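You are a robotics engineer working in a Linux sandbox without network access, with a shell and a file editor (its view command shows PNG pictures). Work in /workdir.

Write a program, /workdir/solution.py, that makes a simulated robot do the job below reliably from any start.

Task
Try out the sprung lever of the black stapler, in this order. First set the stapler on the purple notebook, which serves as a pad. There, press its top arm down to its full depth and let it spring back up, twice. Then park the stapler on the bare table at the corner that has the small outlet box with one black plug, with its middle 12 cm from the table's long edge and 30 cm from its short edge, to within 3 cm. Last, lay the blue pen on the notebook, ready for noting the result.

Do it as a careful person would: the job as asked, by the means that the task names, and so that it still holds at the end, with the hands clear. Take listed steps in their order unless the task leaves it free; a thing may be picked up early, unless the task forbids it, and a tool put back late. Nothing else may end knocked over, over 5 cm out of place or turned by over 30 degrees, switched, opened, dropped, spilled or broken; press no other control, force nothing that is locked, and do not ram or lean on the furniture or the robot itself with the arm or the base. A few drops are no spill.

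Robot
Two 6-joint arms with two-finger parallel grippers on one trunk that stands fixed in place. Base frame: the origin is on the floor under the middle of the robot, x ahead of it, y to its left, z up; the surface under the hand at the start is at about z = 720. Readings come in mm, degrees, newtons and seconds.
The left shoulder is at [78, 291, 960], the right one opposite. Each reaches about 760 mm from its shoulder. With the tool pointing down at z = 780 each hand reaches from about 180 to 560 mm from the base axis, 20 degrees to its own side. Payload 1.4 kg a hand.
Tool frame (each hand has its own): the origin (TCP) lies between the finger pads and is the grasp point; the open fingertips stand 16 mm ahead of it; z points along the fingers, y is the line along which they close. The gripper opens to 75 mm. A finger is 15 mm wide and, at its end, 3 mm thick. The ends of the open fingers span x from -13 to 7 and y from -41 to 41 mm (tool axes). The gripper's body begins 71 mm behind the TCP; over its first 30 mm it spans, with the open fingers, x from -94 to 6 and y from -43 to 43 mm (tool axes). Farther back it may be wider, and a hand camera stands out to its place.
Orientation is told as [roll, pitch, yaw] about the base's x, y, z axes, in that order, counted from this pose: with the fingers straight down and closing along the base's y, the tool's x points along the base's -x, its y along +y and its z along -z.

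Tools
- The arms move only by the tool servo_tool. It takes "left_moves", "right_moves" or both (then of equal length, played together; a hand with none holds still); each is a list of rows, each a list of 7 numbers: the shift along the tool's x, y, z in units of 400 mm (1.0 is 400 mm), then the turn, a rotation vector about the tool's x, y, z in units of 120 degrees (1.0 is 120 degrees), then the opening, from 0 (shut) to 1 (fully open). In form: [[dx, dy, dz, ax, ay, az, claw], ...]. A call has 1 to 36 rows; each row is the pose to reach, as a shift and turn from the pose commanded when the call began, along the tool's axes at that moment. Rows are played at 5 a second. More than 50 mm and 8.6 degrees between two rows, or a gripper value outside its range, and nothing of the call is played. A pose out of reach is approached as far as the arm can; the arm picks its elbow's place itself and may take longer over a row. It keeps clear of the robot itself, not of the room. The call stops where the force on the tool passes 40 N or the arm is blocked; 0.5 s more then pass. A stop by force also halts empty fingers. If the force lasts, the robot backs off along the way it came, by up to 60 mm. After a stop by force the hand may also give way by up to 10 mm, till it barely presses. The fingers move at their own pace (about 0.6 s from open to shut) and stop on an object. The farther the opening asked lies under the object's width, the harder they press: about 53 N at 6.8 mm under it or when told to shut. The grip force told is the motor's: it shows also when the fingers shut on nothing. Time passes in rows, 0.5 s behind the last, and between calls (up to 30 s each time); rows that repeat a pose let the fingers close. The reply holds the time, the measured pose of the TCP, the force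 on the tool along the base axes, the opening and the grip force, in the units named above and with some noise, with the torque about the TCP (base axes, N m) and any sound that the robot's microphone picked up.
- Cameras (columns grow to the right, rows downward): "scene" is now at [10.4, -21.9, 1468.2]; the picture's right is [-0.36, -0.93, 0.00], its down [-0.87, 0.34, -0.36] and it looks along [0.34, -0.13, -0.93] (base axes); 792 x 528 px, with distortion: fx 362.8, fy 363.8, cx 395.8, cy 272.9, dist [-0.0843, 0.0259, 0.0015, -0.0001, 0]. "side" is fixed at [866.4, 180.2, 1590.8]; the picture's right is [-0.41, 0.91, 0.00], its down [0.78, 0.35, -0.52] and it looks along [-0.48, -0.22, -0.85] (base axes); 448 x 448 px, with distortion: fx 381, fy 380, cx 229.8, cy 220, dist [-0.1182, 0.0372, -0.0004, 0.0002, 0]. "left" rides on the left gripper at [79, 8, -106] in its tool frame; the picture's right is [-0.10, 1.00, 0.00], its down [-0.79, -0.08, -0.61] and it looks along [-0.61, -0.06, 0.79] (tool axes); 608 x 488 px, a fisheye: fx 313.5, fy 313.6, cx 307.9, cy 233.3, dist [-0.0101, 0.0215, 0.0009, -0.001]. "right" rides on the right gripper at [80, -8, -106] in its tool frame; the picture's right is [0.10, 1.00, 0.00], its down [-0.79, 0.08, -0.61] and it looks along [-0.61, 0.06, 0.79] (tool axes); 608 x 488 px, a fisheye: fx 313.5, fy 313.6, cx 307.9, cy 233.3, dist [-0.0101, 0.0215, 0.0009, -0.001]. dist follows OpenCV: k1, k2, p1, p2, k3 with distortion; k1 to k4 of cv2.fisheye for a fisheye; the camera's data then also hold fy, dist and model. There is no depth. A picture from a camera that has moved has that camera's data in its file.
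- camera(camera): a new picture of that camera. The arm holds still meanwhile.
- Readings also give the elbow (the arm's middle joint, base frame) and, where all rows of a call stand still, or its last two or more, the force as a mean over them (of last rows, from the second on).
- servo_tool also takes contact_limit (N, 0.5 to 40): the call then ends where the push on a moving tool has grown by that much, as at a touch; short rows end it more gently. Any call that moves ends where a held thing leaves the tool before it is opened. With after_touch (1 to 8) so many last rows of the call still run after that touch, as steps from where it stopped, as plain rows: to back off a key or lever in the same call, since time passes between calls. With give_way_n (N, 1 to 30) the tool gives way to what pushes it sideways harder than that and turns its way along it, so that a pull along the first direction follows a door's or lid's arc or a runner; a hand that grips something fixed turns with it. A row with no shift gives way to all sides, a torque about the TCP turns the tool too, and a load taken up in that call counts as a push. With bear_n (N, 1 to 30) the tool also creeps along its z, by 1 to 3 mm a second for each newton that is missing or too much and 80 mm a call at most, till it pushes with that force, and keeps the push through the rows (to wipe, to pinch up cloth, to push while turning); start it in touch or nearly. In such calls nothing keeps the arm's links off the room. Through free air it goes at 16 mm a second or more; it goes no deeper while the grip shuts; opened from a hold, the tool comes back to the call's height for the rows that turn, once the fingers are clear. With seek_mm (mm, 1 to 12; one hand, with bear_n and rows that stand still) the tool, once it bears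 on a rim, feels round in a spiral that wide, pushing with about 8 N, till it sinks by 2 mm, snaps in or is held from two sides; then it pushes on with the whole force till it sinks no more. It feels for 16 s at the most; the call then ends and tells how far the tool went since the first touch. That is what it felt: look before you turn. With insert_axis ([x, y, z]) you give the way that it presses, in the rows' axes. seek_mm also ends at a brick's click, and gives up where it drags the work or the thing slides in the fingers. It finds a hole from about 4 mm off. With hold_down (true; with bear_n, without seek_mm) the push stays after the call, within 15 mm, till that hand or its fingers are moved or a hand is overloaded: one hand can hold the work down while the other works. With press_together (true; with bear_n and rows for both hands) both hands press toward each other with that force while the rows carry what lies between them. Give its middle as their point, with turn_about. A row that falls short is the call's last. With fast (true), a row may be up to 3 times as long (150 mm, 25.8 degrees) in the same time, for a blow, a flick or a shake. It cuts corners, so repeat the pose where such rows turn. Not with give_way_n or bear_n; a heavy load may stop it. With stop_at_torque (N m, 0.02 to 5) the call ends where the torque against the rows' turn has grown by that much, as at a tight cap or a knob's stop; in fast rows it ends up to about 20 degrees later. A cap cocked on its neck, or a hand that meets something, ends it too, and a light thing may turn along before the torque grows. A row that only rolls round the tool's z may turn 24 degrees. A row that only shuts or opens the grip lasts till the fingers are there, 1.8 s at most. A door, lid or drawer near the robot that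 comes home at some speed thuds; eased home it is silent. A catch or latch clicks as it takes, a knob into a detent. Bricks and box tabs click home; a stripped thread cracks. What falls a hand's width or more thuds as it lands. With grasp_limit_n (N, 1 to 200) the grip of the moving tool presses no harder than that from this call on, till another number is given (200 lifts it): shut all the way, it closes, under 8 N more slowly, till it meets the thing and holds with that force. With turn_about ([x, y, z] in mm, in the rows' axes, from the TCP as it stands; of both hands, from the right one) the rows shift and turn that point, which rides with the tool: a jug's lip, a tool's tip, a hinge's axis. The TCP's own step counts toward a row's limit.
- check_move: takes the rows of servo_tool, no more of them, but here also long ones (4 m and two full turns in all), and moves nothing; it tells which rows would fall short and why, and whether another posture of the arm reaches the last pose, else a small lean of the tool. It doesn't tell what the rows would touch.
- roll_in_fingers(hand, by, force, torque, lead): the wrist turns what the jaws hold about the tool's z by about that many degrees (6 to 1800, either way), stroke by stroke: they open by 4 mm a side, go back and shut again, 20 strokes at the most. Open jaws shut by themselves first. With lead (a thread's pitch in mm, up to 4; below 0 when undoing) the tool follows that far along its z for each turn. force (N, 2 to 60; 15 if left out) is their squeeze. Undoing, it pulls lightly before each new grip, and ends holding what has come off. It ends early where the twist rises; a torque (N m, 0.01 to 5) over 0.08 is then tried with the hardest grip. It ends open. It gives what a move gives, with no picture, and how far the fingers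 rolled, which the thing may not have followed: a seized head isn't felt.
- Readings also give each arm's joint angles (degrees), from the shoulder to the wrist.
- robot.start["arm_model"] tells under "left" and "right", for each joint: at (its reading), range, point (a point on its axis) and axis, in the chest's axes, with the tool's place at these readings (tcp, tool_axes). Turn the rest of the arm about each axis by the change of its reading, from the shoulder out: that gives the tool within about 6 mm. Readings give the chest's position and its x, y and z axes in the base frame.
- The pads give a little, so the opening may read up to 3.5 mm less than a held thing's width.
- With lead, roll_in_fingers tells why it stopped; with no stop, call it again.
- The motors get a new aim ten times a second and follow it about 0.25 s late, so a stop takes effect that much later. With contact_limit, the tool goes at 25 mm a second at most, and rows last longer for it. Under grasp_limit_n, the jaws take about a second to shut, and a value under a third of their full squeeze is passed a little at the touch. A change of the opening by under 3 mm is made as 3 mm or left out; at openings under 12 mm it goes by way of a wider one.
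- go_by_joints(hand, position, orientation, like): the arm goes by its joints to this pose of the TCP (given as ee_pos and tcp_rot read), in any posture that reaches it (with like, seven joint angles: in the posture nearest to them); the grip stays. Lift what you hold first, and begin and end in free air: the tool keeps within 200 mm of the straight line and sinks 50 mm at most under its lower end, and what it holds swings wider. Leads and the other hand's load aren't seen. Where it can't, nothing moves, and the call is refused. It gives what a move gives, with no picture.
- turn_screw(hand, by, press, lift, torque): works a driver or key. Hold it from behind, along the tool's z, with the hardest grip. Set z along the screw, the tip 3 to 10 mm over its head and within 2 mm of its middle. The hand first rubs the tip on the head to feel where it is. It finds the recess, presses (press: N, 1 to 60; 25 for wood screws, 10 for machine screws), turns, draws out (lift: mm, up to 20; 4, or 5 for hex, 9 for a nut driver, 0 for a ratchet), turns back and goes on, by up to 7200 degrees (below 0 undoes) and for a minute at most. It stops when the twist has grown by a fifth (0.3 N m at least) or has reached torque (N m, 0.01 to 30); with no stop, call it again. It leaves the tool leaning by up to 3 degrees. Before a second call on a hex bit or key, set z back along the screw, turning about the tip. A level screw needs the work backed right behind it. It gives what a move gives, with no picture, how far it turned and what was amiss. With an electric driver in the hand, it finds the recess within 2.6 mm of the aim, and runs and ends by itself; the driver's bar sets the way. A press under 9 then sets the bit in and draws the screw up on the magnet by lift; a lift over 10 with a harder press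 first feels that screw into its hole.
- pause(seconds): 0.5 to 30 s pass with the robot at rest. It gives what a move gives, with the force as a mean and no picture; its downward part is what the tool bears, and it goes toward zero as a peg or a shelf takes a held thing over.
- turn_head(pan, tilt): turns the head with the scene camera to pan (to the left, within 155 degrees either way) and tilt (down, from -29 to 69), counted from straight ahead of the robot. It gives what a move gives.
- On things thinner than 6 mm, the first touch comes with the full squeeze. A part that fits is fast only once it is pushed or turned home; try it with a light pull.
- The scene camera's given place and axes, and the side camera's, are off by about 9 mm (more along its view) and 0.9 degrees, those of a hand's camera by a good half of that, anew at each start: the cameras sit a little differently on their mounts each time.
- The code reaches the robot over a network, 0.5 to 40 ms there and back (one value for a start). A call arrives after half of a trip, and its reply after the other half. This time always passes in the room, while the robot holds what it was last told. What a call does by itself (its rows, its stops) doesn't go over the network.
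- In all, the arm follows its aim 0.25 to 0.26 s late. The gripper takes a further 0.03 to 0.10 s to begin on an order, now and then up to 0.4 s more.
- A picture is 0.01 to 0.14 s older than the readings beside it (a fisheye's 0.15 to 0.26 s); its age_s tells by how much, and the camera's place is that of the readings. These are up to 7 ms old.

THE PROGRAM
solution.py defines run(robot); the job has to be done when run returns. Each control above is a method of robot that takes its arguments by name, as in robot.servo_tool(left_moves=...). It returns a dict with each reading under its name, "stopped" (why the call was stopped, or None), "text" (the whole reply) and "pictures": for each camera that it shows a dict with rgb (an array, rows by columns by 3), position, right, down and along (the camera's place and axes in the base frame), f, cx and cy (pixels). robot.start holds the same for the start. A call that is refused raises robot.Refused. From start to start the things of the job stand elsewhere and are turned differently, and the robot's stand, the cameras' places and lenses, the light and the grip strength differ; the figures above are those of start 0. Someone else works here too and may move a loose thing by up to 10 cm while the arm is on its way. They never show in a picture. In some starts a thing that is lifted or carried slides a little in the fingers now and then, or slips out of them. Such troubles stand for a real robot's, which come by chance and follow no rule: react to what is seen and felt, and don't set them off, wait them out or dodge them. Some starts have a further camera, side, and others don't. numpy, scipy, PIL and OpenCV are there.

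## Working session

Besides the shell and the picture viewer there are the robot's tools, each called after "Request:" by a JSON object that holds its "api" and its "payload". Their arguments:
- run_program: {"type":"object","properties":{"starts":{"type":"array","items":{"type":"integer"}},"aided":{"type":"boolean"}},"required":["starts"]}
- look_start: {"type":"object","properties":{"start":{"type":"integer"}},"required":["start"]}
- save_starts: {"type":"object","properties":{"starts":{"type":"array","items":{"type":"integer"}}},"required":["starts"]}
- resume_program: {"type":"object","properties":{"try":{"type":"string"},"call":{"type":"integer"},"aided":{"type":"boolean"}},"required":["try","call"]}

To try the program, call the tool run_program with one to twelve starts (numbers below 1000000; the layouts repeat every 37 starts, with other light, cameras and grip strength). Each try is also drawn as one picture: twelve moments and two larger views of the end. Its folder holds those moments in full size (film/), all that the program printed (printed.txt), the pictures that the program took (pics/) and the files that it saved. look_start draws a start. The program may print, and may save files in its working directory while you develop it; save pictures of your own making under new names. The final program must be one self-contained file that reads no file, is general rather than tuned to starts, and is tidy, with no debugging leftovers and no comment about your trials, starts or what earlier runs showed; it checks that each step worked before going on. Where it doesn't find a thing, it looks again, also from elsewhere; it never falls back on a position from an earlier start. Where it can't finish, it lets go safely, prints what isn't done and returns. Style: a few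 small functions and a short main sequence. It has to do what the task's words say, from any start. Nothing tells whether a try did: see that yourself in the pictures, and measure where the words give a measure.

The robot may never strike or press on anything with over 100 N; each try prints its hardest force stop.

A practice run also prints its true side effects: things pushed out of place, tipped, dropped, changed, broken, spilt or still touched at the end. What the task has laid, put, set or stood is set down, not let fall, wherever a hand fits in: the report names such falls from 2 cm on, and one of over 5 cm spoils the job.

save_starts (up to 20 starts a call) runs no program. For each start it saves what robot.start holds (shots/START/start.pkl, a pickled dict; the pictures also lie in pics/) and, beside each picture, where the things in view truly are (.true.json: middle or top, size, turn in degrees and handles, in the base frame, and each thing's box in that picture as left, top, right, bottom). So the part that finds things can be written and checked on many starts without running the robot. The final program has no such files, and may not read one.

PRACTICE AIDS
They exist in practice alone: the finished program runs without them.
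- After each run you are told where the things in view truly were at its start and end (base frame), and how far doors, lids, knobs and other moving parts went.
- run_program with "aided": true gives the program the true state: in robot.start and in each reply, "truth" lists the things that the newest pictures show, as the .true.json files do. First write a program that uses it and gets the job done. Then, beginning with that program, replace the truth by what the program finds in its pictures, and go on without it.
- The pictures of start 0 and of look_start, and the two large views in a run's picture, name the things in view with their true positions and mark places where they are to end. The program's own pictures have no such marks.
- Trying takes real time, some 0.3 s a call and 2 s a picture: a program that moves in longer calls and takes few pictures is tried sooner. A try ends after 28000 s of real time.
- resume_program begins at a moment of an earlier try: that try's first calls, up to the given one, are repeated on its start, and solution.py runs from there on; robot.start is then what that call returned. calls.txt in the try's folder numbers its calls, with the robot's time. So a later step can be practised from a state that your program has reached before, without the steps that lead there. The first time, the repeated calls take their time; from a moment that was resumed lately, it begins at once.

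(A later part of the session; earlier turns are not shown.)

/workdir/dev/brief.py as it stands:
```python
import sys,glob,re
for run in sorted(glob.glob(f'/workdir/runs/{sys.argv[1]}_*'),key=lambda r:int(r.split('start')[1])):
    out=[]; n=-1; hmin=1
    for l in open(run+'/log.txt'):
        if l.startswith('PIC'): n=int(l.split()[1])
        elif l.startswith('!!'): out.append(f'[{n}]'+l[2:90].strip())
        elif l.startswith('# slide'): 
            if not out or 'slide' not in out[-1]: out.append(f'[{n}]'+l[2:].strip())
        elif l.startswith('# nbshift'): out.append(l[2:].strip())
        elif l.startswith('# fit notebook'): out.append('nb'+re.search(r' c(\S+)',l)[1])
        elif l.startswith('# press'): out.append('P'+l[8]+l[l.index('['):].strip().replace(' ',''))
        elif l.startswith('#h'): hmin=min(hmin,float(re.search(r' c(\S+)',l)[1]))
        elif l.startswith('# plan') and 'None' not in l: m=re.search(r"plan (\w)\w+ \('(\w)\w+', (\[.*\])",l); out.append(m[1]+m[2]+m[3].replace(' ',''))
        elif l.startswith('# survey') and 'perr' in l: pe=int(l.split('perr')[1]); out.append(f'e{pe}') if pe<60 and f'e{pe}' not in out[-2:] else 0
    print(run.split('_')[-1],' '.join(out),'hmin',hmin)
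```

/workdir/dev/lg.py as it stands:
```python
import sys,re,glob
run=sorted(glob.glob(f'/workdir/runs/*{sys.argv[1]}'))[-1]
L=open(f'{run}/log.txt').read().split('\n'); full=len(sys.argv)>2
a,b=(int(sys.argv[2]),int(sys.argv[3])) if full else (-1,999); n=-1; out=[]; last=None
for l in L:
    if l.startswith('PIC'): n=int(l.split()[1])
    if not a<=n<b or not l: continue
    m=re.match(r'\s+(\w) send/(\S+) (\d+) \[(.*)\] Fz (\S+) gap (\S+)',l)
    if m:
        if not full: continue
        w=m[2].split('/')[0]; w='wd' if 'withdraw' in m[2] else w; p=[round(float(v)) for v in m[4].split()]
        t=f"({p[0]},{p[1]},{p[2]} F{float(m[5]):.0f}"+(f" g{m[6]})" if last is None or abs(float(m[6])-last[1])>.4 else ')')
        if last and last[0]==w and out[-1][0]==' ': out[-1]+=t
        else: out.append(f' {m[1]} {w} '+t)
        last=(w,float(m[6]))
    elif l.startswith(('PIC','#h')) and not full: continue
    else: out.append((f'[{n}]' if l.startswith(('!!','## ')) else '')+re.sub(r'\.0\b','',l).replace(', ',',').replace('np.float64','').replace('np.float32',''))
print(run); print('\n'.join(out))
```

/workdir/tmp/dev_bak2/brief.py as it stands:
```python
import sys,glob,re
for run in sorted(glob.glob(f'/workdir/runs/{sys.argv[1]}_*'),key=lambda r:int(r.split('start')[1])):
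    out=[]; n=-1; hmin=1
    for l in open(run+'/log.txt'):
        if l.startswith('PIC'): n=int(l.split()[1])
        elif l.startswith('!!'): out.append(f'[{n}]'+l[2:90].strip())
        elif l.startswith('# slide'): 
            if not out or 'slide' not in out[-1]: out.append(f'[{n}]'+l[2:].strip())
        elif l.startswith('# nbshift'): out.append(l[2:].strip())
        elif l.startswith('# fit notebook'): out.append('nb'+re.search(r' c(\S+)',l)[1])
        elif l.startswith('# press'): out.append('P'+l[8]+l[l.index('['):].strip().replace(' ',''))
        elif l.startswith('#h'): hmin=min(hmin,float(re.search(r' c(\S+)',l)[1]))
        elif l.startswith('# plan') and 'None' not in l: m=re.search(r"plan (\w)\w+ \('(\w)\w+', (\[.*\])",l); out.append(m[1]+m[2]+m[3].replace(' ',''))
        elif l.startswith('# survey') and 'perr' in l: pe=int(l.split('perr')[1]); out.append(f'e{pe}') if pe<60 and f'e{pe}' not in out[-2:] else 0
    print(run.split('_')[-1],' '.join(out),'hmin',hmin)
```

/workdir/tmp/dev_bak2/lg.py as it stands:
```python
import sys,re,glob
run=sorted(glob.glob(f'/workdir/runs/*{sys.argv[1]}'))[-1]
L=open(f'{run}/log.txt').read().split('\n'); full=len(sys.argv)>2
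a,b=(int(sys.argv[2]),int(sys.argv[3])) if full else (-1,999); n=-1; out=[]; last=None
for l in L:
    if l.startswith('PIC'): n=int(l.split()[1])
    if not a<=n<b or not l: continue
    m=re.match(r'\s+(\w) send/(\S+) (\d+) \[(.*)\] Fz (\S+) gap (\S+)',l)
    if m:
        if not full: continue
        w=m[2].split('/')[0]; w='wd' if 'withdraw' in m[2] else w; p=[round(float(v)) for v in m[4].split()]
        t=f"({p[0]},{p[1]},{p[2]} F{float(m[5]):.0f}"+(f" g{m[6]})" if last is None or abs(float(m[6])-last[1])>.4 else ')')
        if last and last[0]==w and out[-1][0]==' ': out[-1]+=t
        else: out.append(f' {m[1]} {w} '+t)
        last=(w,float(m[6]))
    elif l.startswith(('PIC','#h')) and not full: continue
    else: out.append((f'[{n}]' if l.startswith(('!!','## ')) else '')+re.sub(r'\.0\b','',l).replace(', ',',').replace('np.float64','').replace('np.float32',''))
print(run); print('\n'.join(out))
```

Request:
{"api": "run_program", "payload": {"starts": [78,79,80,81,82,83,84,86,91,95,98,100]}}

```text
start 78: the program ran to its end; ended at 333 s after 260 calls; force stops 0; side effects: none; picture: runs/026_start78/film.png
truly, at the start (base frame, mm): stapler middle [576.0, -131.0, 736.0], turned -135.0 degrees; notebook middle [286.0, -187.0, 726.0], turned -44.0 degrees; stapler arm middle [575.0, -132.0, 761.0], turned to -0.0 degrees (shut 0.0, open 9.0); table front edge top [166.0, -392.0, 720.0], turned -135.0 degrees; pen middle [677.0, 204.0, 725.0], turned -43.0 degrees; test probe middle [491.0, -293.0, 726.0], turned -135.0 degrees; printed wheel middle [580.0, -229.0, 760.0], turned to 0.0 degrees (shut 0.0, open 360.0); long link middle [373.0, -472.0, 728.0], turned -127.0 degrees; red meter lead middle [442.0, -463.0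, 726.0]; motor test rig middle [631.0, -178.0, 751.0], turned -135.0 degrees; USB cable middle [590.0, -347.0, 735.0]; insulated screwdriver middle [220.0, -549.0, 726.0], turned 135.0 degrees; speed knob middle [665.0, -125.0, 752.0], turned to 0.0 degrees (shut 0.0, open 270.0)
truly, at the end (base frame, mm): stapler middle [548.0, 5.0, 736.0], turned -59.0 degrees; notebook middle [287.0, -188.0, 726.0], turned -44.0 degrees; stapler arm middle [549.0, 4.0, 761.0], turned to -0.0 degrees (shut 0.0, open 9.0); table front edge top [166.0, -392.0, 720.0], turned -135.0 degrees; pen middle [288.0, -179.0, 738.0], turned -113.0 degrees; insulated screwdriver middle [220.0, -549.0, 726.0], turned 135.0 degrees; short link middle [246.0, -587.0, 728.0], turned -155.0 degrees; long link middle [373.0, -472.0, 728.0], turned -127.0 degrees; red meter lead middle [442.0, -463.0, 726.0]; enter key middle [409.0, -713.0, 739.0], slid to -0.0 (shut 0.0, open 2.0); space bar middle [500.0, -598.0, 739.0], slid to -0.0 (shut 0.0, open 2.0); circuit board middle [127.0, -679.0, 726.0], turned -130.0 degrees; laptop middle [493.0, -636.0, 729.0], turned -142.0 degrees; cross screwdriver middle [177.0, -785.0, 735.0], turned -131.0 degrees; laptop lid middle [585.0, -756.0, 847.0], turned to 112.1 degrees (shut 0.0, open 130.0); test probe middle [491.0, -293.0, 726.0], turned -135.0 degrees
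truly, parts that move: stapler arm turns from 0 (shut) to 9 (open) degrees: -0 at the start, -0 to 9 on the way, -0 at the end; printed wheel turns from 0 (shut) to 360 (open) degrees: 0 at the start, 0 to 0 on the way, 0 at the end; speed knob turns from 0 (shut) to 270 (open) degrees: 0 at the start, 0 to 0 on the way, 0 at the end; enter key slides from 0 (shut) to 2 (open) mm: -0 at the start, -0 to -0 on the way, -0 at the end; space bar slides from 0 (shut) to 2 (open) mm: -0 at the start, -0 to -0 on the way, -0 at the end; laptop lid turns from 0 (shut) to 130 (open) degrees: 112.1 at the start, 112.1 to 112.1 on the way, 112.1 at the end; test button slides from 0 (shut) to 2 (open) mm: -0 at the start, -0 to -0 on the way, -0 at the end; meter dial turns from 0 (shut) to 270 (open) degrees: 0 at the start, 0 to 0 on the way, 0 at the end
Done.

start 79: the program ran to its end; ended at 342 s after 258 calls; force stops 0; side effects: none; picture: runs/026_start79/film.png
truly, at the start (base frame, mm): stapler middle [499.0, -53.0, 736.0], turned -135.0 degrees; notebook middle [260.0, -278.0, 726.0], turned -47.0 degrees; stapler arm middle [498.0, -54.0, 761.0], turned to -0.0 degrees (shut 0.0, open 9.0); pen middle [569.0, 196.0, 725.0], turned -80.0 degrees; printed wheel middle [509.0, -229.0, 760.0], turned to 0.0 degrees (shut 0.0, open 360.0); test probe middle [420.0, -293.0, 726.0], turned -135.0 degrees; motor test rig middle [560.0, -178.0, 751.0], turned -135.0 degrees; USB cable middle [519.0, -347.0, 735.0]; USB plug middle [601.0, -244.0, 752.0], turned -141.0 degrees; speed knob middle [595.0, -125.0, 752.0], turned to 0.0 degrees (shut 0.0, open 270.0); black meter lead middle [622.0, -212.0, 732.0]; wire connector middle [672.0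, -361.0, 881.0], turned -147.0 degrees; meter dial middle [562.0, -414.0, 755.0], turned to 0.0 degrees (shut 0.0, open 270.0); red meter lead middle [371.0, -463.0, 726.0]; long link middle [302.0, -472.0, 728.0], turned -127.0 degrees; breadboard middle [672.0, -226.0, 730.0], turned -141.0 degrees
truly, at the end (base frame, mm): stapler middle [481.0, 4.0, 736.0], turned -95.0 degrees; notebook middle [260.0, -279.0, 726.0], turned -47.0 degrees; stapler arm middle [480.0, 3.0, 761.0], turned to -0.0 degrees (shut 0.0, open 9.0); table front edge top [95.0, -392.0, 720.0], turned -135.0 degrees; pen middle [257.0, -267.0, 738.0], turned -83.0 degrees; long link middle [302.0, -472.0, 728.0], turned -127.0 degrees; red meter lead middle [371.0, -463.0, 726.0]; short link middle [175.0, -587.0, 728.0], turned -155.0 degrees; insulated screwdriver middle [149.0, -549.0, 726.0], turned 135.0 degrees; space bar middle [429.0, -598.0, 739.0], slid to -0.0 (shut 0.0, open 2.0); laptop middle [423.0, -636.0, 729.0], turned -142.0 degrees; enter key middle [338.0, -713.0, 739.0], slid to -0.0 (shut 0.0, open 2.0); laptop lid middle [514.0, -756.0, 847.0], turned to 112.1 degrees (shut 0.0, open 130.0); test probe middle [420.0, -293.0, 726.0], turned -135.0 degrees; meter dial middle [562.0, -414.0, 755.0], turned to 0.0 degrees (shut 0.0, open 270.0); circuit board middle [57.0, -679.0, 726.0], turned -130.0 degrees
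truly, parts that move: stapler arm turns from 0 (shut) to 9 (open) degrees: -0 at the start, -0 to 9 on the way, -0 at the end; printed wheel turns from 0 (shut) to 360 (open) degrees: 0 at the start, 0 to 0 on the way, 0 at the end; speed knob turns from 0 (shut) to 270 (open) degrees: 0 at the start, 0 to 0 on the way, 0 at the end; meter dial turns from 0 (shut) to 270 (open) degrees: 0 at the start, 0 to 0 on the way, 0 at the end; space bar slides from 0 (shut) to 2 (open) mm: -0 at the start, -0 to -0 on the way, -0 at the end; enter key slides from 0 (shut) to 2 (open) mm: -0 at the start, -0 to -0 on the way, -0 at the end; laptop lid turns from 0 (shut) to 130 (open) degrees: 112.1 at the start, 112.1 to 112.1 on the way, 112.1 at the end; direction switch turns from -25 (shut) to 25 (open) degrees: -0 at the start, -0 to -0 on the way, -0 at the end
Done.

start 80: the program ran to its end; ended at 322 s after 245 calls; force stops 0; side effects: none; picture: runs/026_start80/film.png
truly, at the start (base frame, mm): stapler middle [354.0, 296.0, 736.0], turned -90.0 degrees; notebook middle [311.0, -14.0, 726.0], turned 117.0 degrees; stapler arm middle [354.0, 295.0, 761.0], turned to -0.0 degrees (shut 0.0, open 9.0); table front edge top [345.0, -210.0, 720.0], turned -90.0 degrees; pen middle [314.0, 521.0, 725.0], turned 17.0 degrees; test probe middle [504.0, 90.0, 726.0], turned -90.0 degrees; speed knob middle [509.0, 332.0, 752.0], turned to 0.0 degrees (shut 0.0, open 270.0); printed wheel middle [522.0, 198.0, 760.0], turned to 0.0 degrees (shut 0.0, open 360.0); motor test rig middle [522.0, 270.0, 751.0], turned -90.0 degrees; long link middle [547.0, -120.0, 728.0], turned -82.0 degrees; red meter lead middle [590.0, -65.0, 726.0];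 power supply cord middle [499.0, 503.0, 735.0]; insulated screwdriver middle [494.0, -283.0, 726.0], turned 180.0 degrees; USB cable middle [612.0, 121.0, 735.0]; motor return lead middle [548.0, 434.0, 726.0]; power supply plug middle [525.0, 548.0, 757.0], turned -90.0 degrees
truly, at the end (base frame, mm): stapler middle [339.0, 344.0, 736.0], turned -71.0 degrees; notebook middle [311.0, -14.0, 726.0], turned 117.0 degrees; stapler arm middle [340.0, 343.0, 761.0], turned to -0.0 degrees (shut 0.0, open 9.0); table front edge top [345.0, -210.0, 720.0], turned -90.0 degrees; pen middle [308.0, -16.0, 738.0], turned 25.0 degrees; power supply plug middle [525.0, 548.0, 757.0], turned -90.0 degrees; power supply cord middle [499.0, 503.0, 735.0]; left outlet box switch middle [526.0, 612.0, 750.0], turned to 10.0 degrees (shut -10.0, open 10.0); circuit board middle [520.0, -440.0, 726.0], turned -85.0 degrees; speed knob middle [509.0, 332.0, 752.0], turned to 0.0 degrees (shut 0.0, open 270.0); motor return lead middle [548.0, 434.0, 726.0]; motor lead middle [577.0, 421.0, 726.0]; motor test rig middle [522.0, 270.0, 751.0], turned -90.0 degrees; insulated screwdriver middle [494.0, -283.0, 726.0], turned 180.0 degrees; cross screwdriver middle [630.0, -480.0, 735.0], turned -86.0 degrees; short link middle [539.0, -291.0, 728.0], turned -110.0 degrees
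truly, parts that move: stapler arm turns from 0 (shut) to 9 (open) degrees: -0 at the start, -0 to 9 on the way, -0 at the end; speed knob turns from 0 (shut) to 270 (open) degrees: 0 at the start, 0 to 0 on the way, 0 at the end; printed wheel turns from 0 (shut) to 360 (open) degrees: 0 at the start, 0 to 0 on the way, 0 at the end; left outlet box switch turns from -10 (shut) to 10 (open) degrees: 10 at the start, 10 to 10 on the way, 10 at the end; test button slides from 0 (shut) to 2 (open) mm: -0 at the start, -0 to -0 on the way, -0 at the end; direction switch turns from -25 (shut) to 25 (open) degrees: -0 at the start, -0 to -0 on the way, -0 at the end; meter dial turns from 0 (shut) to 270 (open) degrees: 0 at the start, 0 to 0 on the way, 0 at the end
Done.

start 81: the program ran to its end; ended at 368 s after 279 calls; force stops 0; side effects: none; picture: runs/026_start81/film.png
truly, at the start (base frame, mm): stapler middle [558.0, -59.0, 736.0], turned -135.0 degrees; notebook middle [304.0, -314.0, 726.0], turned -49.0 degrees; stapler arm middle [557.0, -60.0, 761.0], turned to -0.0 degrees (shut 0.0, open 9.0); table front edge top [131.0, -428.0, 720.0], turned -135.0 degrees; pen middle [623.0, 97.0, 725.0], turned 115.0 degrees; test probe middle [456.0, -328.0, 726.0], turned -135.0 degrees; printed wheel middle [545.0, -264.0, 760.0], turned to 0.0 degrees (shut 0.0, open 360.0); USB cable middle [554.0, -383.0, 735.0]; motor test rig middle [595.0, -214.0, 751.0], turned -135.0 degrees; long link middle [337.0, -507.0, 728.0], turned -127.0 degrees; red meter lead middle [406.0, -498.0, 726.0]; USB plug middle [637.0, -279.0, 752.0], turned -141.0 degrees; speed knob middle [630.0, -160.0, 752.0], turned to 0.0 degrees (shut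 0.0, open 270.0); direction switch middle [646.0, -187.0, 756.0], turned to -0.0 degrees (shut -25.0, open 25.0); black meter lead middle [657.0, -247.0, 732.0]; meter dial middle [597.0, -450.0, 755.0], turned to 0.0 degrees (shut 0.0, open 270.0)
truly, at the end (base frame, mm): stapler middle [515.0, -35.0, 736.0], turned -129.0 degrees; notebook middle [304.0, -314.0, 726.0], turned -49.0 degrees; stapler arm middle [515.0, -36.0, 761.0], turned to -0.0 degrees (shut 0.0, open 9.0); table front edge top [131.0, -428.0, 720.0], turned -135.0 degrees; pen middle [311.0, -305.0, 738.0], turned 109.0 degrees; long link middle [337.0, -507.0, 728.0], turned -127.0 degrees; insulated screwdriver middle [185.0, -584.0, 726.0], turned 135.0 degrees; red meter lead middle [406.0, -498.0, 726.0]; short link middle [210.0, -622.0, 728.0], turned -155.0 degrees; space bar middle [464.0, -633.0, 739.0], slid to -0.0 (shut 0.0, open 2.0); laptop middle [458.0, -672.0, 729.0], turned -142.0 degrees; enter key middle [373.0, -748.0, 739.0], slid to -0.0 (shut 0.0, open 2.0); test probe middle [456.0, -328.0, 726.0], turned -135.0 degrees; circuit board middle [92.0, -714.0, 726.0], turned -130.0 degrees; USB cable middle [554.0, -383.0, 735.0]; meter dial middle [597.0, -450.0, 755.0], turned to 0.0 degrees (shut 0.0, open 270.0)
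truly, parts that move: stapler arm turns from 0 (shut) to 9 (open) degrees: -0 at the start, -0 to 9 on the way, -0 at the end; printed wheel turns from 0 (shut) to 360 (open) degrees: 0 at the start, 0 to 0 on the way, 0 at the end; speed knob turns from 0 (shut) to 270 (open) degrees: 0 at the start, 0 to 0 on the way, 0 at the end; direction switch turns from -25 (shut) to 25 (open) degrees: -0 at the start, -0 to -0 on the way, -0 at the end; meter dial turns from 0 (shut) to 270 (open) degrees: 0 at the start, 0 to 0 on the way, 0 at the end; space bar slides from 0 (shut) to 2 (open) mm: -0 at the start, -0 to -0 on the way, -0 at the end; enter key slides from 0 (shut) to 2 (open) mm: -0 at the start, -0 to -0 on the way, -0 at the end; test button slides from 0 (shut) to 2 (open) mm: -0 at the start, -0 to -0 on the way, -0 at the end
Trouble with the step 'set stapler on notebook': it slipped out of the fingers
Done.

start 82: the program ran to its end; ended at 327 s after 249 calls; force stops 0; side effects: none; picture: runs/026_start82/film.png
truly, at the start (base frame, mm): stapler middle [499.0, 2.0, 736.0], turned -135.0 degrees; notebook middle [278.0, -180.0, 726.0], turned 60.0 degrees; stapler arm middle [498.0, 1.0, 761.0], turned to -0.0 degrees (shut 0.0, open 9.0); table front edge top [96.0, -392.0, 720.0], turned -135.0 degrees; pen middle [638.0, 134.0, 725.0], turned 39.0 degrees; printed wheel middle [509.0, -229.0, 760.0], turned to 0.0 degrees (shut 0.0, open 360.0); test probe middle [420.0, -293.0, 726.0], turned -135.0 degrees; motor test rig middle [560.0, -178.0, 751.0], turned -135.0 degrees; speed knob middle [595.0, -125.0, 752.0], turned to 0.0 degrees (shut 0.0, open 270.0); USB cable middle [519.0, -347.0, 735.0];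 USB plug middle [601.0, -244.0, 752.0], turned -141.0 degrees; black meter lead middle [622.0, -212.0, 732.0]; long link middle [302.0, -472.0, 728.0], turned -127.0 degrees; red meter lead middle [371.0, -463.0, 726.0]; wire connector middle [672.0, -361.0, 881.0], turned -147.0 degrees; meter dial middle [562.0, -414.0, 755.0], turned to 0.0 degrees (shut 0.0, open 270.0)
truly, at the end (base frame, mm): stapler middle [481.0, 4.0, 736.0], turned -74.0 degrees; notebook middle [278.0, -182.0, 726.0], turned 60.0 degrees; stapler arm middle [481.0, 2.0, 761.0], turned to -0.0 degrees (shut 0.0, open 9.0); table front edge top [96.0, -392.0, 720.0], turned -135.0 degrees; pen middle [277.0, -177.0, 738.0], turned -62.0 degrees; long link middle [302.0, -472.0, 728.0], turned -127.0 degrees; red meter lead middle [371.0, -463.0, 726.0]; short link middle [175.0, -587.0, 728.0], turned -155.0 degrees; insulated screwdriver middle [149.0, -549.0, 726.0], turned 135.0 degrees; space bar middle [429.0, -598.0, 739.0], slid to -0.0 (shut 0.0, open 2.0); laptop middle [423.0, -636.0, 729.0], turned -142.0 degrees; enter key middle [338.0, -713.0, 739.0], slid to -0.0 (shut 0.0, open 2.0); laptop lid middle [515.0, -756.0, 847.0], turned to 112.1 degrees (shut 0.0, open 130.0); test probe middle [420.0, -293.0, 726.0], turned -135.0 degrees; meter dial middle [562.0, -414.0, 755.0], turned to 0.0 degrees (shut 0.0, open 270.0); circuit board middle [57.0, -679.0, 726.0], turned -130.0 degrees
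truly, parts that move: stapler arm turns from 0 (shut) to 9 (open) degrees: -0 at the start, -0 to 9 on the way, -0 at the end; printed wheel turns from 0 (shut) to 360 (open) degrees: 0 at the start, 0 to 0 on the way, 0 at the end; speed knob turns from 0 (shut) to 270 (open) degrees: 0 at the start, 0 to 0 on the way, 0 at the end; meter dial turns from 0 (shut) to 270 (open) degrees: 0 at the start, 0 to 0 on the way, 0 at the end; space bar slides from 0 (shut) to 2 (open) mm: -0 at the start, -0 to -0 on the way, -0 at the end; enter key slides from 0 (shut) to 2 (open) mm: -0 at the start, -0 to -0 on the way, -0 at the end; laptop lid turns from 0 (shut) to 130 (open) degrees: 112.1 at the start, 112.1 to 112.1 on the way, 112.1 at the end; test button slides from 0 (shut) to 2 (open) mm: -0 at the start, -0 to -0 on the way, -0 at the end
Done.

start 83: the program ran to its end; ended at 314 s after 235 calls; force stops 0; side effects: none; picture: runs/026_start83/film.png
truly, at the start (base frame, mm): stapler middle [483.0, 97.0, 736.0], turned -135.0 degrees; notebook middle [352.0, -116.0, 726.0], turned -24.0 degrees; stapler arm middle [482.0, 96.0, 761.0], turned to -0.0 degrees (shut 0.0, open 9.0); table front edge top [166.0, -322.0, 720.0], turned -135.0 degrees; pen middle [510.0, 187.0, 725.0], turned 47.0 degrees; test probe middle [491.0, -222.0, 726.0], turned -135.0 degrees; printed wheel middle [580.0, -158.0, 760.0], turned to 0.0 degrees (shut 0.0, open 360.0); long link middle [373.0, -401.0, 728.0], turned -127.0 degrees; motor test rig middle [631.0, -107.0, 751.0], turned -135.0 degrees; speed knob middle [665.0, -54.0, 752.0], turned to 0.0 degrees (shut 0.0, open 270.0)
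truly, at the end (base frame, mm): stapler middle [545.0, 67.0, 736.0], turned 15.0 degrees; notebook middle [352.0, -116.0, 726.0], turned -24.0 degrees; stapler arm middle [546.0, 67.0, 761.0], turned to -0.0 degrees (shut 0.0, open 9.0); table front edge top [166.0, -322.0, 720.0], turned -135.0 degrees; pen middle [350.0, -111.0, 737.0], turned -81.0 degrees; short link middle [246.0, -516.0, 728.0], turned -155.0 degrees; insulated screwdriver middle [220.0, -478.0, 726.0], turned 135.0 degrees; enter key middle [409.0, -642.0, 739.0], slid to -0.0 (shut 0.0, open 2.0); long link middle [373.0, -401.0, 728.0], turned -127.0 degrees; circuit board middle [127.0, -608.0, 726.0], turned -130.0 degrees; space bar middle [500.0, -527.0, 739.0], slid to -0.0 (shut 0.0, open 2.0); red meter lead middle [442.0, -392.0, 726.0]; cross screwdriver middle [177.0, -714.0, 735.0], turned -131.0 degrees; laptop middle [493.0, -565.0, 729.0], turned -142.0 degrees; solder dispenser middle [255.0, -770.0, 729.0], turned 145.0 degrees; laptop lid middle [585.0, -685.0, 847.0], turned to 112.1 degrees (shut 0.0, open 130.0)
truly, parts that move: stapler arm turns from 0 (shut) to 9 (open) degrees: -0 at the start, -0 to 9 on the way, -0 at the end; printed wheel turns from 0 (shut) to 360 (open) degrees: 0 at the start, 0 to 0 on the way, 0 at the end; speed knob turns from 0 (shut) to 270 (open) degrees: 0 at the start, 0 to 0 on the way, 0 at the end; enter key slides from 0 (shut) to 2 (open) mm: -0 at the start, -0 to -0 on the way, -0 at the end; space bar slides from 0 (shut) to 2 (open) mm: -0 at the start, -0 to -0 on the way, -0 at the end; laptop lid turns from 0 (shut) to 130 (open) degrees: 112.1 at the start, 112.1 to 112.1 on the way, 112.1 at the end; direction switch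 turns from -25 (shut) to 25 (open) degrees: -0 at the start, -0 to -0 on the way, -0 at the end; test button slides from 0 (shut) to 2 (open) mm: -0 at the start, -0 to -0 on the way, -0 at the end
Done.

start 84: the program ran to its end; ended at 329 s after 254 calls; force stops 0; side effects: none; picture: runs/026_start84/film.png
truly, at the start (base frame, mm): stapler middle [427.0, 96.0, 736.0], turned -135.0 degrees; notebook middle [289.0, -177.0, 726.0], turned -65.0 degrees; stapler arm middle [426.0, 95.0, 761.0], turned to -0.0 degrees (shut 0.0, open 9.0); table front edge top [131.0, -357.0, 720.0], turned -135.0 degrees; pen middle [595.0, 217.0, 725.0], turned 175.0 degrees; test probe middle [456.0, -257.0, 726.0], turned -135.0 degrees; printed wheel middle [545.0, -194.0, 760.0], turned to 0.0 degrees (shut 0.0, open 360.0); motor test rig middle [595.0, -143.0, 751.0], turned -135.0 degrees; speed knob middle [630.0, -90.0, 752.0], turned to 0.0 degrees (shut 0.0, open 270.0); USB cable middle [554.0, -312.0, 735.0]; USB plug middle [637.0, -209.0, 752.0], turned -141.0 degrees; long link middle [337.0, -436.0, 728.0], turned -127.0 degrees; red meter lead middle [406.0, -428.0, 726.0]; black meter lead middle [658.0, -176.0, 732.0]; meter dial middle [597.0, -379.0, 755.0], turned to 0.0 degrees (shut 0.0, open 270.0); link wire middle [692.0, -182.0, 731.0], turned -141.0 degrees
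truly, at the end (base frame, mm): stapler middle [518.0, 30.0, 736.0], turned -82.0 degrees; notebook middle [290.0, -177.0, 726.0], turned -66.0 degrees; stapler arm middle [518.0, 29.0, 761.0], turned to -0.0 degrees (shut 0.0, open 9.0); table front edge top [131.0, -357.0, 720.0], turned -135.0 degrees; pen middle [288.0, -163.0, 738.0], turned 73.0 degrees; short link middle [211.0, -551.0, 728.0], turned -155.0 degrees; insulated screwdriver middle [185.0, -514.0, 726.0], turned 135.0 degrees; long link middle [337.0, -436.0, 728.0], turned -127.0 degrees; enter key middle [373.0, -678.0, 739.0], slid to -0.0 (shut 0.0, open 2.0); space bar middle [465.0, -562.0, 739.0], slid to -0.0 (shut 0.0, open 2.0); red meter lead middle [406.0, -428.0, 726.0]; laptop middle [458.0, -601.0, 729.0], turned -142.0 degrees; circuit board middle [92.0, -643.0, 726.0], turned -130.0 degrees; laptop lid middle [550.0, -720.0, 847.0], turned to 112.1 degrees (shut 0.0, open 130.0); cross screwdriver middle [142.0, -750.0, 735.0], turned -131.0 degrees; solder dispenser middle [219.0, -806.0, 729.0], turned 145.0 degrees
truly, parts that move: stapler arm turns from 0 (shut) to 9 (open) degrees: -0 at the start, -0 to 9 on the way, -0 at the end; printed wheel turns from 0 (shut) to 360 (open) degrees: 0 at the start, 0 to 0 on the way, 0 at the end; speed knob turns from 0 (shut) to 270 (open) degrees: 0 at the start, 0 to 0 on the way, 0 at the end; meter dial turns from 0 (shut) to 270 (open) degrees: 0 at the start, 0 to 0 on the way, 0 at the end; enter key slides from 0 (shut) to 2 (open) mm: -0 at the start, -0 to -0 on the way, -0 at the end; space bar slides from 0 (shut) to 2 (open) mm: -0 at the start, -0 to -0 on the way, -0 at the end; laptop lid turns from 0 (shut) to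 130 (open) degrees: 112.1 at the start, 112.1 to 112.1 on the way, 112.1 at the end; laptop power key slides from 0 (shut) to 2 (open) mm: -0 at the start, -0 to -0 on the way, -0 at the end
Done.

start 86: the program ran to its end; ended at 854 s after 463 calls; force stops 0; side effects: none; picture: runs/026_start86/film.png
truly, at the start (base frame, mm): stapler middle [424.0, -41.0, 736.0], turned -135.0 degrees; notebook middle [325.0, -252.0, 726.0], turned 33.0 degrees; stapler arm middle [423.0, -42.0, 761.0], turned to -0.0 degrees (shut 0.0, open 9.0); table front edge top [131.0, -428.0, 720.0], turned -135.0 degrees; pen middle [564.0, 66.0, 725.0], turned -46.0 degrees; printed wheel middle [545.0, -264.0, 760.0], turned to 0.0 degrees (shut 0.0, open 360.0); test probe middle [456.0, -328.0, 726.0], turned -135.0 degrees; motor test rig middle [595.0, -214.0, 751.0], turned -135.0 degrees; speed knob middle [630.0, -160.0, 752.0], turned to 0.0 degrees (shut 0.0, open 270.0); USB cable middle [554.0, -383.0, 735.0]; USB plug middle [637.0, -279.0, 752.0], turned -141.0 degrees; black meter lead middle [657.0, -247.0, 732.0]; long link middle [337.0, -507.0, 728.0], turned -127.0 degrees; red meter lead middle [406.0, -498.0, 726.0]; meter dial middle [597.0, -450.0, 755.0], turned to 0.0 degrees (shut 0.0, open 270.0); link wire middle [692.0, -253.0, 731.0], turned -141.0 degrees
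truly, at the end (base frame, mm): stapler middle [512.0, -33.0, 736.0], turned -45.0 degrees; notebook middle [325.0, -252.0, 726.0], turned 33.0 degrees; stapler arm middle [513.0, -34.0, 761.0], turned to -0.0 degrees (shut 0.0, open 9.0); table front edge top [131.0, -428.0, 720.0], turned -135.0 degrees; pen middle [539.0, -23.0, 724.0], turned -44.0 degrees; long link middle [337.0, -507.0, 728.0], turned -127.0 degrees; insulated screwdriver middle [185.0, -584.0, 726.0], turned 135.0 degrees; short link middle [210.0, -622.0, 728.0], turned -155.0 degrees; red meter lead middle [406.0, -498.0, 726.0]; space bar middle [464.0, -633.0, 739.0], slid to -0.0 (shut 0.0, open 2.0); enter key middle [373.0, -748.0, 739.0], slid to -0.0 (shut 0.0, open 2.0); laptop middle [458.0, -672.0, 729.0], turned -142.0 degrees; test probe middle [456.0, -328.0, 726.0], turned -135.0 degrees; circuit board middle [92.0, -714.0, 726.0], turned -130.0 degrees; laptop lid middle [550.0, -791.0, 847.0], turned to 112.1 degrees (shut 0.0, open 130.0); USB cable middle [554.0, -383.0, 735.0]
truly, parts that move: stapler arm turns from 0 (shut) to 9 (open) degrees: -0 at the start, -0 to 9 on the way, -0 at the end; printed wheel turns from 0 (shut) to 360 (open) degrees: 0 at the start, 0 to 0 on the way, 0 at the end; speed knob turns from 0 (shut) to 270 (open) degrees: 0 at the start, 0 to 0 on the way, 0 at the end; meter dial turns from 0 (shut) to 270 (open) degrees: 0 at the start, 0 to 0 on the way, 0 at the end; space bar slides from 0 (shut) to 2 (open) mm: -0 at the start, -0 to -0 on the way, -0 at the end; enter key slides from 0 (shut) to 2 (open) mm: -0 at the start, -0 to -0 on the way, -0 at the end; laptop lid turns from 0 (shut) to 130 (open) degrees: 112.1 at the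 start, 112.1 to 112.1 on the way, 112.1 at the end; test button slides from 0 (shut) to 2 (open) mm: -0 at the start, -0 to -0 on the way, -0 at the end
Trouble with the step 'lay pen on notebook': the pen has moved
Trouble with the step 'lay pen on notebook': the fingers did not close on the pen
Trouble with the step 'lay pen on notebook': the hand does not see the pen where it was
Trouble with the step 'lay pen on notebook': the hand does not see the pen where it was
Trouble with the step 'lay pen on notebook': the hand does not see the pen where it was
Trouble with the step 'lay pen on notebook': the hand does not see the pen where it was
Trouble with the step 'lay pen on notebook': the hand does not see the pen where it was
Trouble with the step 'lay pen on notebook': the hand does not see the pen where it was
Trouble with the step 'lay pen on notebook': the hand does not see the pen where it was
Trouble with the step 'lay pen on notebook': the hand does not see the pen where it was
Trouble with the step 'lay pen on notebook': the hand does not see the pen where it was
Trouble with the step 'lay pen on notebook': the hand does not see the pen where it was
Trouble with the step 'lay pen on notebook': the hand does not see the pen where it was
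Trouble with the step 'lay pen on notebook': the hand does not see the pen where it was
Trouble with the step 'lay pen on notebook': the hand does not see the pen where it was
Trouble with the step 'lay pen on notebook': the hand does not see the pen where it was
Trouble with the step 'lay pen on notebook': the hand does not see the pen where it was
Not done: lay pen on notebook

start 91: the program ran to its end; ended at 311 s after 233 calls; force stops 0; side effects: none; picture: runs/026_start91/film.png
truly, at the start (base frame, mm): stapler middle [471.0, -3.0, 736.0], turned -135.0 degrees; notebook middle [298.0, -173.0, 726.0], turned -46.0 degrees; stapler arm middle [470.0, -4.0, 761.0], turned to -0.0 degrees (shut 0.0, open 9.0); table front edge top [96.0, -392.0, 720.0], turned -135.0 degrees; pen middle [568.0, 151.0, 725.0], turned -22.0 degrees; printed wheel middle [509.0, -229.0, 760.0], turned to 0.0 degrees (shut 0.0, open 360.0); test probe middle [420.0, -293.0, 726.0], turned -135.0 degrees; motor test rig middle [560.0, -178.0, 751.0], turned -135.0 degrees; speed knob middle [595.0, -125.0, 752.0], turned to 0.0 degrees (shut 0.0, open 270.0); USB cable middle [519.0, -347.0, 735.0]; USB plug middle [601.0, -244.0, 752.0], turned -141.0 degrees; black meter lead middle [622.0, -212.0, 732.0]; long link middle [302.0, -472.0, 728.0], turned -127.0 degrees; red meter lead middle [371.0, -463.0, 726.0]; link wire middle [657.0, -217.0, 731.0], turned -141.0 degrees; link wire middle [657.0, -224.0, 731.0], turned -141.0 degrees
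truly, at the end (base frame, mm): stapler middle [480.0, 7.0, 736.0], turned -130.0 degrees; notebook middle [301.0, -174.0, 726.0], turned -47.0 degrees; stapler arm middle [480.0, 6.0, 761.0], turned to -0.0 degrees (shut 0.0, open 9.0); table front edge top [96.0, -392.0, 720.0], turned -135.0 degrees; pen middle [303.0, -170.0, 737.0], turned -95.0 degrees; long link middle [302.0, -472.0, 728.0], turned -127.0 degrees; short link middle [175.0, -587.0, 728.0], turned -155.0 degrees; insulated screwdriver middle [149.0, -549.0, 726.0], turned 135.0 degrees; red meter lead middle [371.0, -463.0, 726.0]; space bar middle [429.0, -598.0, 739.0], slid to -0.0 (shut 0.0, open 2.0); enter key middle [338.0, -713.0, 739.0], slid to -0.0 (shut 0.0, open 2.0); laptop middle [423.0, -636.0, 729.0], turned -142.0 degrees; laptop lid middle [515.0, -756.0, 847.0], turned to 112.1 degrees (shut 0.0, open 130.0); circuit board middle [57.0, -679.0, 726.0], turned -130.0 degrees; test probe middle [420.0, -293.0, 726.0], turned -135.0 degrees; meter dial middle [562.0, -414.0, 755.0], turned to 0.0 degrees (shut 0.0, open 270.0)
truly, parts that move: stapler arm turns from 0 (shut) to 9 (open) degrees: -0 at the start, -0 to 9 on the way, -0 at the end; printed wheel turns from 0 (shut) to 360 (open) degrees: 0 at the start, 0 to 0 on the way, 0 at the end; speed knob turns from 0 (shut) to 270 (open) degrees: 0 at the start, 0 to 0 on the way, 0 at the end; space bar slides from 0 (shut) to 2 (open) mm: -0 at the start, -0 to -0 on the way, -0 at the end; enter key slides from 0 (shut) to 2 (open) mm: -0 at the start, -0 to -0 on the way, -0 at the end; laptop lid turns from 0 (shut) to 130 (open) degrees: 112.1 at the start, 112.1 to 112.1 on the way, 112.1 at the end; meter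 dial turns from 0 (shut) to 270 (open) degrees: 0 at the start, 0 to 0 on the way, 0 at the end; test button slides from 0 (shut) to 2 (open) mm: -0 at the start, -0 to -0 on the way, -0 at the end
Done.

start 95: the program ran to its end; ended at 339 s after 252 calls; force stops 0; side effects: none; picture: runs/026_start95/film.png
truly, at the start (base frame, mm): stapler middle [602.0, -11.0, 736.0], turned -135.0 degrees; notebook middle [324.0, -144.0, 726.0], turned 67.0 degrees; stapler arm middle [601.0, -12.0, 761.0], turned to -0.0 degrees (shut 0.0, open 9.0); table front edge top [166.0, -322.0, 720.0], turned -135.0 degrees; pen middle [634.0, 216.0, 725.0], turned -21.0 degrees; test probe middle [491.0, -222.0, 726.0], turned -135.0 degrees; printed wheel middle [580.0, -158.0, 760.0], turned to 0.0 degrees (shut 0.0, open 360.0); long link middle [373.0, -401.0, 728.0], turned -127.0 degrees; red meter lead middle [442.0, -392.0, 726.0]; motor test rig middle [631.0, -107.0, 751.0], turned -135.0 degrees; USB cable middle [590.0, -276.0, 735.0]
truly, at the end (base frame, mm): stapler middle [545.0, 69.0, 736.0], turned 142.0 degrees; notebook middle [324.0, -144.0, 726.0], turned 67.0 degrees; stapler arm middle [544.0, 70.0, 761.0], turned to -0.0 degrees (shut 0.0, open 9.0); table front edge top [166.0, -322.0, 720.0], turned -135.0 degrees; pen middle [331.0, -127.0, 738.0], turned -26.0 degrees; short link middle [246.0, -516.0, 728.0], turned -155.0 degrees; insulated screwdriver middle [220.0, -478.0, 726.0], turned 135.0 degrees; enter key middle [409.0, -642.0, 739.0], slid to -0.0 (shut 0.0, open 2.0); long link middle [373.0, -401.0, 728.0], turned -127.0 degrees; circuit board middle [127.0, -608.0, 726.0], turned -130.0 degrees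; space bar middle [500.0, -527.0, 739.0], slid to -0.0 (shut 0.0, open 2.0); red meter lead middle [442.0, -392.0, 726.0]; cross screwdriver middle [177.0, -714.0, 735.0], turned -131.0 degrees; laptop middle [493.0, -565.0, 729.0], turned -142.0 degrees; solder dispenser middle [255.0, -770.0, 729.0], turned 145.0 degrees; laptop lid middle [585.0, -685.0, 847.0], turned to 112.1 degrees (shut 0.0, open 130.0)
truly, parts that move: stapler arm turns from 0 (shut) to 9 (open) degrees: -0 at the start, -0 to 9 on the way, -0 at the end; printed wheel turns from 0 (shut) to 360 (open) degrees: 0 at the start, 0 to 0 on the way, 0 at the end; enter key slides from 0 (shut) to 2 (open) mm: -0 at the start, -0 to -0 on the way, -0 at the end; space bar slides from 0 (shut) to 2 (open) mm: -0 at the start, -0 to -0 on the way, -0 at the end; laptop lid turns from 0 (shut) to 130 (open) degrees: 112.1 at the start, 112.1 to 112.1 on the way, 112.1 at the end; speed knob turns from 0 (shut) to 270 (open) degrees: 0 at the start, 0 to 0 on the way, 0 at the end; test button slides from 0 (shut) to 2 (open) mm: -0 at the start, -0 to -0 on the way, -0 at the end; direction switch turns from -25 (shut) to 25 (open) degrees: -0 at the start, -0 to -0 on the way, -0 at the end
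Done.

start 98: the program ran to its end; ended at 353 s after 260 calls; force stops 0; side effects: none; picture: runs/026_start98/film.png
truly, at the start (base frame, mm): stapler middle [617.0, 43.0, 736.0], turned -135.0 degrees; notebook middle [314.0, -133.0, 726.0], turned 1.0 degrees; stapler arm middle [616.0, 42.0, 761.0], turned to -0.0 degrees (shut 0.0, open 9.0); table front edge top [131.0, -357.0, 720.0], turned -135.0 degrees; pen middle [650.0, 199.0, 725.0], turned 22.0 degrees; test probe middle [456.0, -257.0, 726.0], turned -135.0 degrees; printed wheel middle [545.0, -194.0, 760.0], turned to 0.0 degrees (shut 0.0, open 360.0); speed knob middle [630.0, -90.0, 752.0], turned to 0.0 degrees (shut 0.0, open 270.0); motor test rig middle [595.0, -143.0, 751.0], turned -135.0 degrees; power supply cord middle [744.0, 39.0, 735.0]
truly, at the end (base frame, mm): stapler middle [510.0, 38.0, 736.0], turned -72.0 degrees; notebook middle [314.0, -133.0, 726.0], turned 1.0 degrees; stapler arm middle [510.0, 37.0, 761.0], turned to -0.0 degrees (shut 0.0, open 9.0); table front edge top [131.0, -357.0, 720.0], turned -135.0 degrees; pen middle [327.0, -115.0, 739.0], turned -61.0 degrees; short link middle [211.0, -551.0, 728.0], turned -155.0 degrees; insulated screwdriver middle [185.0, -514.0, 726.0], turned 135.0 degrees; long link middle [337.0, -436.0, 728.0], turned -127.0 degrees; enter key middle [373.0, -678.0, 739.0], slid to -0.0 (shut 0.0, open 2.0); red meter lead middle [406.0, -428.0, 726.0]; space bar middle [465.0, -562.0, 739.0], slid to -0.0 (shut 0.0, open 2.0); laptop middle [458.0, -601.0, 729.0], turned -142.0 degrees; circuit board middle [92.0, -643.0, 726.0], turned -130.0 degrees; laptop lid middle [550.0, -720.0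, 847.0], turned to 112.1 degrees (shut 0.0, open 130.0); cross screwdriver middle [142.0, -750.0, 735.0], turned -131.0 degrees; solder dispenser middle [219.0, -806.0, 729.0], turned 145.0 degrees
truly, parts that move: stapler arm turns from 0 (shut) to 9 (open) degrees: -0 at the start, -0 to 9 on the way, -0 at the end; printed wheel turns from 0 (shut) to 360 (open) degrees: 0 at the start, 0 to 0 on the way, 0 at the end; speed knob turns from 0 (shut) to 270 (open) degrees: 0 at the start, 0 to 0 on the way, 0 at the end; enter key slides from 0 (shut) to 2 (open) mm: -0 at the start, -0 to -0 on the way, -0 at the end; space bar slides from 0 (shut) to 2 (open) mm: -0 at the start, -0 to -0 on the way, -0 at the end; laptop lid turns from 0 (shut) to 130 (open) degrees: 112.1 at the start, 112.1 to 112.1 on the way, 112.1 at the end; meter dial turns from 0 (shut) to 270 (open) degrees: 0 at the start, 0 to 0 on the way, 0 at the end; laptop power key slides from 0 (shut) to 2 (open) mm: -0 at the start, -0 to -0 on the way, -0 at the end
Trouble with the step 'lay pen on notebook': the pen has moved
Done.

start 100: the program ran to its end; ended at 330 s after 246 calls; force stops 0; side effects: none; picture: runs/026_start100/film.png
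truly, at the start (base frame, mm): stapler middle [445.0, -34.0, 736.0], turned -135.0 degrees; notebook middle [262.0, -189.0, 726.0], turned 116.0 degrees; stapler arm middle [444.0, -35.0, 761.0], turned to -0.0 degrees (shut 0.0, open 9.0); table front edge top [95.0, -322.0, 720.0], turned -135.0 degrees; pen middle [603.0, 170.0, 725.0], turned -175.0 degrees; test probe middle [420.0, -222.0, 726.0], turned -135.0 degrees; printed wheel middle [509.0, -158.0, 760.0], turned to 0.0 degrees (shut 0.0, open 360.0); USB cable middle [519.0, -277.0, 735.0]; motor test rig middle [560.0, -107.0, 751.0], turned -135.0 degrees; long link middle [302.0, -401.0, 728.0], turned -127.0 degrees; red meter lead middle [371.0, -392.0, 726.0]; USB plug middle [601.0, -173.0, 752.0], turned -141.0 degrees; speed knob middle [595.0, -54.0, 752.0], turned to 0.0 degrees (shut 0.0, open 270.0); black meter lead middle [622.0, -141.0, 732.0]; meter dial middle [562.0, -344.0, 755.0], turned to 0.0 degrees (shut 0.0, open 270.0); wire connector middle [672.0, -290.0, 881.0], turned -147.0 degrees
truly, at the end (base frame, mm): stapler middle [477.0, 71.0, 736.0], turned -71.0 degrees; notebook middle [263.0, -189.0, 726.0], turned 116.0 degrees; stapler arm middle [478.0, 69.0, 761.0], turned to -0.0 degrees (shut 0.0, open 9.0); table front edge top [95.0, -322.0, 720.0], turned -135.0 degrees; pen middle [277.0, -167.0, 739.0], turned 72.0 degrees; enter key middle [338.0, -642.0, 739.0], slid to -0.0 (shut 0.0, open 2.0); short link middle [175.0, -516.0, 728.0], turned -155.0 degrees; space bar middle [429.0, -527.0, 739.0], slid to -0.0 (shut 0.0, open 2.0); laptop middle [423.0, -565.0, 729.0], turned -142.0 degrees; insulated screwdriver middle [149.0, -478.0, 726.0], turned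 135.0 degrees; long link middle [302.0, -401.0, 728.0], turned -127.0 degrees; laptop lid middle [514.0, -685.0, 847.0], turned to 112.1 degrees (shut 0.0, open 130.0); red meter lead middle [371.0, -392.0, 726.0]; cross screwdriver middle [106.0, -714.0, 735.0], turned -131.0 degrees; circuit board middle [57.0, -608.0, 726.0], turned -130.0 degrees; solder dispenser middle [184.0, -770.0, 729.0], turned 145.0 degrees
truly, parts that move: stapler arm turns from 0 (shut) to 9 (open) degrees: -0 at the start, -0 to 9 on the way, -0 at the end; printed wheel turns from 0 (shut) to 360 (open) degrees: 0 at the start, 0 to 0 on the way, 0 at the end; speed knob turns from 0 (shut) to 270 (open) degrees: 0 at the start, 0 to 0 on the way, 0 at the end; meter dial turns from 0 (shut) to 270 (open) degrees: 0 at the start, 0 to 0 on the way, 0 at the end; enter key slides from 0 (shut) to 2 (open) mm: -0 at the start, -0 to -0 on the way, -0 at the end; space bar slides from 0 (shut) to 2 (open) mm: -0 at the start, -0 to -0 on the way, -0 at the end; laptop lid turns from 0 (shut) to 130 (open) degrees: 112.1 at the start, 112.1 to 112.1 on the way, 112.1 at the end; laptop power key slides from 0 (shut) to 2 (open) mm: -0 at the start, -0 to -0 on the way, -0 at the end
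Done.
```

```bash
cd /workdir/dev; python3 brief.py 026 | cut -c1-420; python3 lg.py 026_start86 0 999 | awk '/STEP lay_pen/{f=1} f' | head -42 | cut -c1-300
```

```text
start78 sr[0,25,0,-5,0] [11]slide [  3.3  10.7 -12.5] nb0.51 [21]slide [ -0.5  10.8 -10.9] Pr[0,10,0,0,0] sl[180,36,0,8,0] e4 pl[12,41,0,-18,5] nb0.58 e3 hmin 0.36
start79 e56 sr[180,18,0,-5,0] [10]slide [  7.6   7.1 -15. ] nb0.51 [22]slide [  4.1  15.  -32.4] Pr[0,10,0,18,0] sl[180,41,0,8,0] e4 pl[12,36,0,-18,4] nb0.56 nbshift [ 8.8 25.5  0. ] e3 hmin 0.47
start80 e45 sl[180,18,0,-5,0] nb0.38 Pr[0,18,0,0,0] sl[180,18,0,-5,0] e5 pl[0,18,0,0,2] nb0.56 e5 hmin 0.46
start81 e52 sr[0,31,0,-5,0] [10]slide [  6.4   5.2 -30.1] [20]send it slipped out of the fingers Pr[0,10,0,0,0] sr[0,25,0,-5,0] [31]slide [  2.3   5.6 -29.2] e16 sr[0,31,0,-5,0] e2 pl[192,45,0,18,5] nb0.70 e3 hmin 0.63
start82 e21 sr[0,25,0,-5,0] [9]slide [  5.    5.  -29.7] nb0.46 [21]slide [ -2.2   6.2 -30.5] Pr[0,18,0,0,0] sl[180,31,0,-5,0] e4 pl[-36,36,0,0,4] nb0.53 e4 hmin 0.53
start83 sr[180,36,0,8,0] nb0.47 Pr[0,18,0,0,0] sl[180,31,0,8,0] e4 pl[0,25,0,0,3] nb0.56 e4 hmin 0.5
start84 sr[0,25,0,8,0] nb0.38 Pr[0,10,0,18,0] sl[180,36,0,8,0] e8 pl[180,31,0,0,4] nb0.48 nbshift [ 5.4 27.1  0. ] e8 hmin 0.5
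start86 sr[0,18,0,-5,0] nb0.47 Pr[0,18,0,0,0] sl[180,41,0,8,0] e0 pl[0,36,0,-18,4] [44]next_look the pen has moved e1 pl[-54,31,7,-52,4] [48]pick_up the fingers did not close on the pen e0 pr[54,25,7,52,3] [55]first_look the hand does not see the pen where it was e1 pr[54,31,7,52,4] [62]first_look the hand does not see the pen where it was e1 pr[54,31,-7,52,4] [69]first_look the hand does not see the pen where it was
start91 e8 sr[0,18,0,-5,0] nb0.46 Pr[0,10,0,18,0] sr[0,18,0,8,0] e7 pl[0,31,0,0,4] nb0.66 nbshift [-10.5 -20.7   0. ] e7 hmin 0.57
start95 sr[180,41,0,8,0] nb0.41 Pr[180,18,0,0,0] sl[180,31,0,-5,0] e4 pl[0,36,0,0,4] nb0.49 e4 hmin 0.47
start98 sr[0,45,0,-18,0] nb0.53 Pr[0,18,0,0,0] sl[180,31,0,8,0] e4 pl[-12,36,0,0,4] [47]next_look the pen has moved e4 pl[0,31,0,0,4] nb0.58 e4 hmin 0.55
start100 sr[0,18,0,8,0] nb0.43 Pr[0,10,0,18,0] sl[180,31,0,8,0] e1 pl[156,36,0,0,4] nb0.59 e1 hmin 0.52
[42]## STEP lay_pen_on_notebook presses 2
# plan pen ('left',[0,36,0,-18,4],'(328,-248,733 y-48)',86)
 l swing (528,118,873 F2)
 l move (512,128,807 F1)
PIC 43 left first_look g
# fit pen (566,69,720 y-47)->(561,62,720 y-48) s896 c0.86 [ 0.7  1.2 11.8]
# fit pen (566,69,720 y133)->(510,26,720 y129) s-45 c0.31 [ 2.2 -1.4  3.3]
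 l move (546,79,773 F1)
PIC 44 left next_look g
# fit pen (561,62,728 y-48)->(586,38,728 y-50) s-1054 c0.00 [-8.2 -6.3 49.3]
[44]!! next_look the pen has moved
 l wd (547,78,849 F-3)(288,529,1005 F-1)
PIC 45 scene all_views survey
# survey notebook(328,-248,720 y123)[0.95] stapler(517,-33,720 y137)[0.84,0.28] pen(543,-11,720 y-57)[0.33,0.27] park [516.6 -33.5] bias [-5.3 -7.5] [0. 0.] perr 1
[45]## STEP lay_pen_on_notebook presses 2
# plan pen ('left',[-54,31,7,-52,4],'(328,-248,733 y-60)',86)
 l swing (547,72,877 F-0)
 l move (528,82,808 F1)
PIC 46 left first_look g
# fit pen (538,-18,720 y-57)->(538,-9,720 y-58) s1201 c0.75 [ 0.9  1.9 11.5]
# fit pen (538,-18,720 y123)->(571,58,720 y126) s1288 c0.34 [10.2 -3.5 80.6]
# fit pen (525,-12,720 y120)->(507,13,720 y126) s524 c0.64 [ 4.3  3.8 -5.1]
# fit pen (525,-12,720 y-60)->(542,-6,720 y-58) s1194 c0.74 [ 2.7 -0.5 10.4]
 l move (514,40,772 F2)
PIC 47 left next_look g
# fit pen (542,-6,729 y-58)->(540,-8,729 y-60) s1792 c0.69 [ 0.4 -0.   3.8]
 l move (515,40,769 F1)
 l sink (515,40,765 F0)(515,40,763 F0)(514,41,759 F1)(514,40,757 F1)(515,40,756 F2)(515,40,752 F2)(516,40,752 F2)(516,40,748 F1)(515,39,745 F1)(515,40,744 F3)(515,40,743 F3)(515,40,743 F4)(515,39,743 F5)(515,39,743 F7)(515,39,742 F6)
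PIC 48 left next_look g
# fit pen (540,-8,728 y-60)->(538,-9,728 y-60) s1762 c0.50 [1.6 0.8 2.4]
 l fingers (503,44,739 F7 g19.2)
 l sink (503,44,739 F8)(503,44,739 F8)
 l fingers (504,44,739 F8 g0.0)(514,40,740 F8 g24.0)
[48]!! pick_up the fingers did not close on the pen
 l wd (513,40,834 F-1)(288,530,1008 F1 g74.8)
PIC 49 scene all_views survey
PIC 50 scene all_views survey
PIC 51 scene all_views survey
PIC 52 scene all_views survey
PIC 53 scene all_views survey
PIC 54 side survey g
# survey notebook(328,-248,720 y123)[0.95] stapler(517,-33,720 y137)[0.83,0.28] pen(544,-19,720 y-43)[0.66,0.16] park [516.6 -33.5] bias [-1.4  5. ] [0. 0.] perr 0
```

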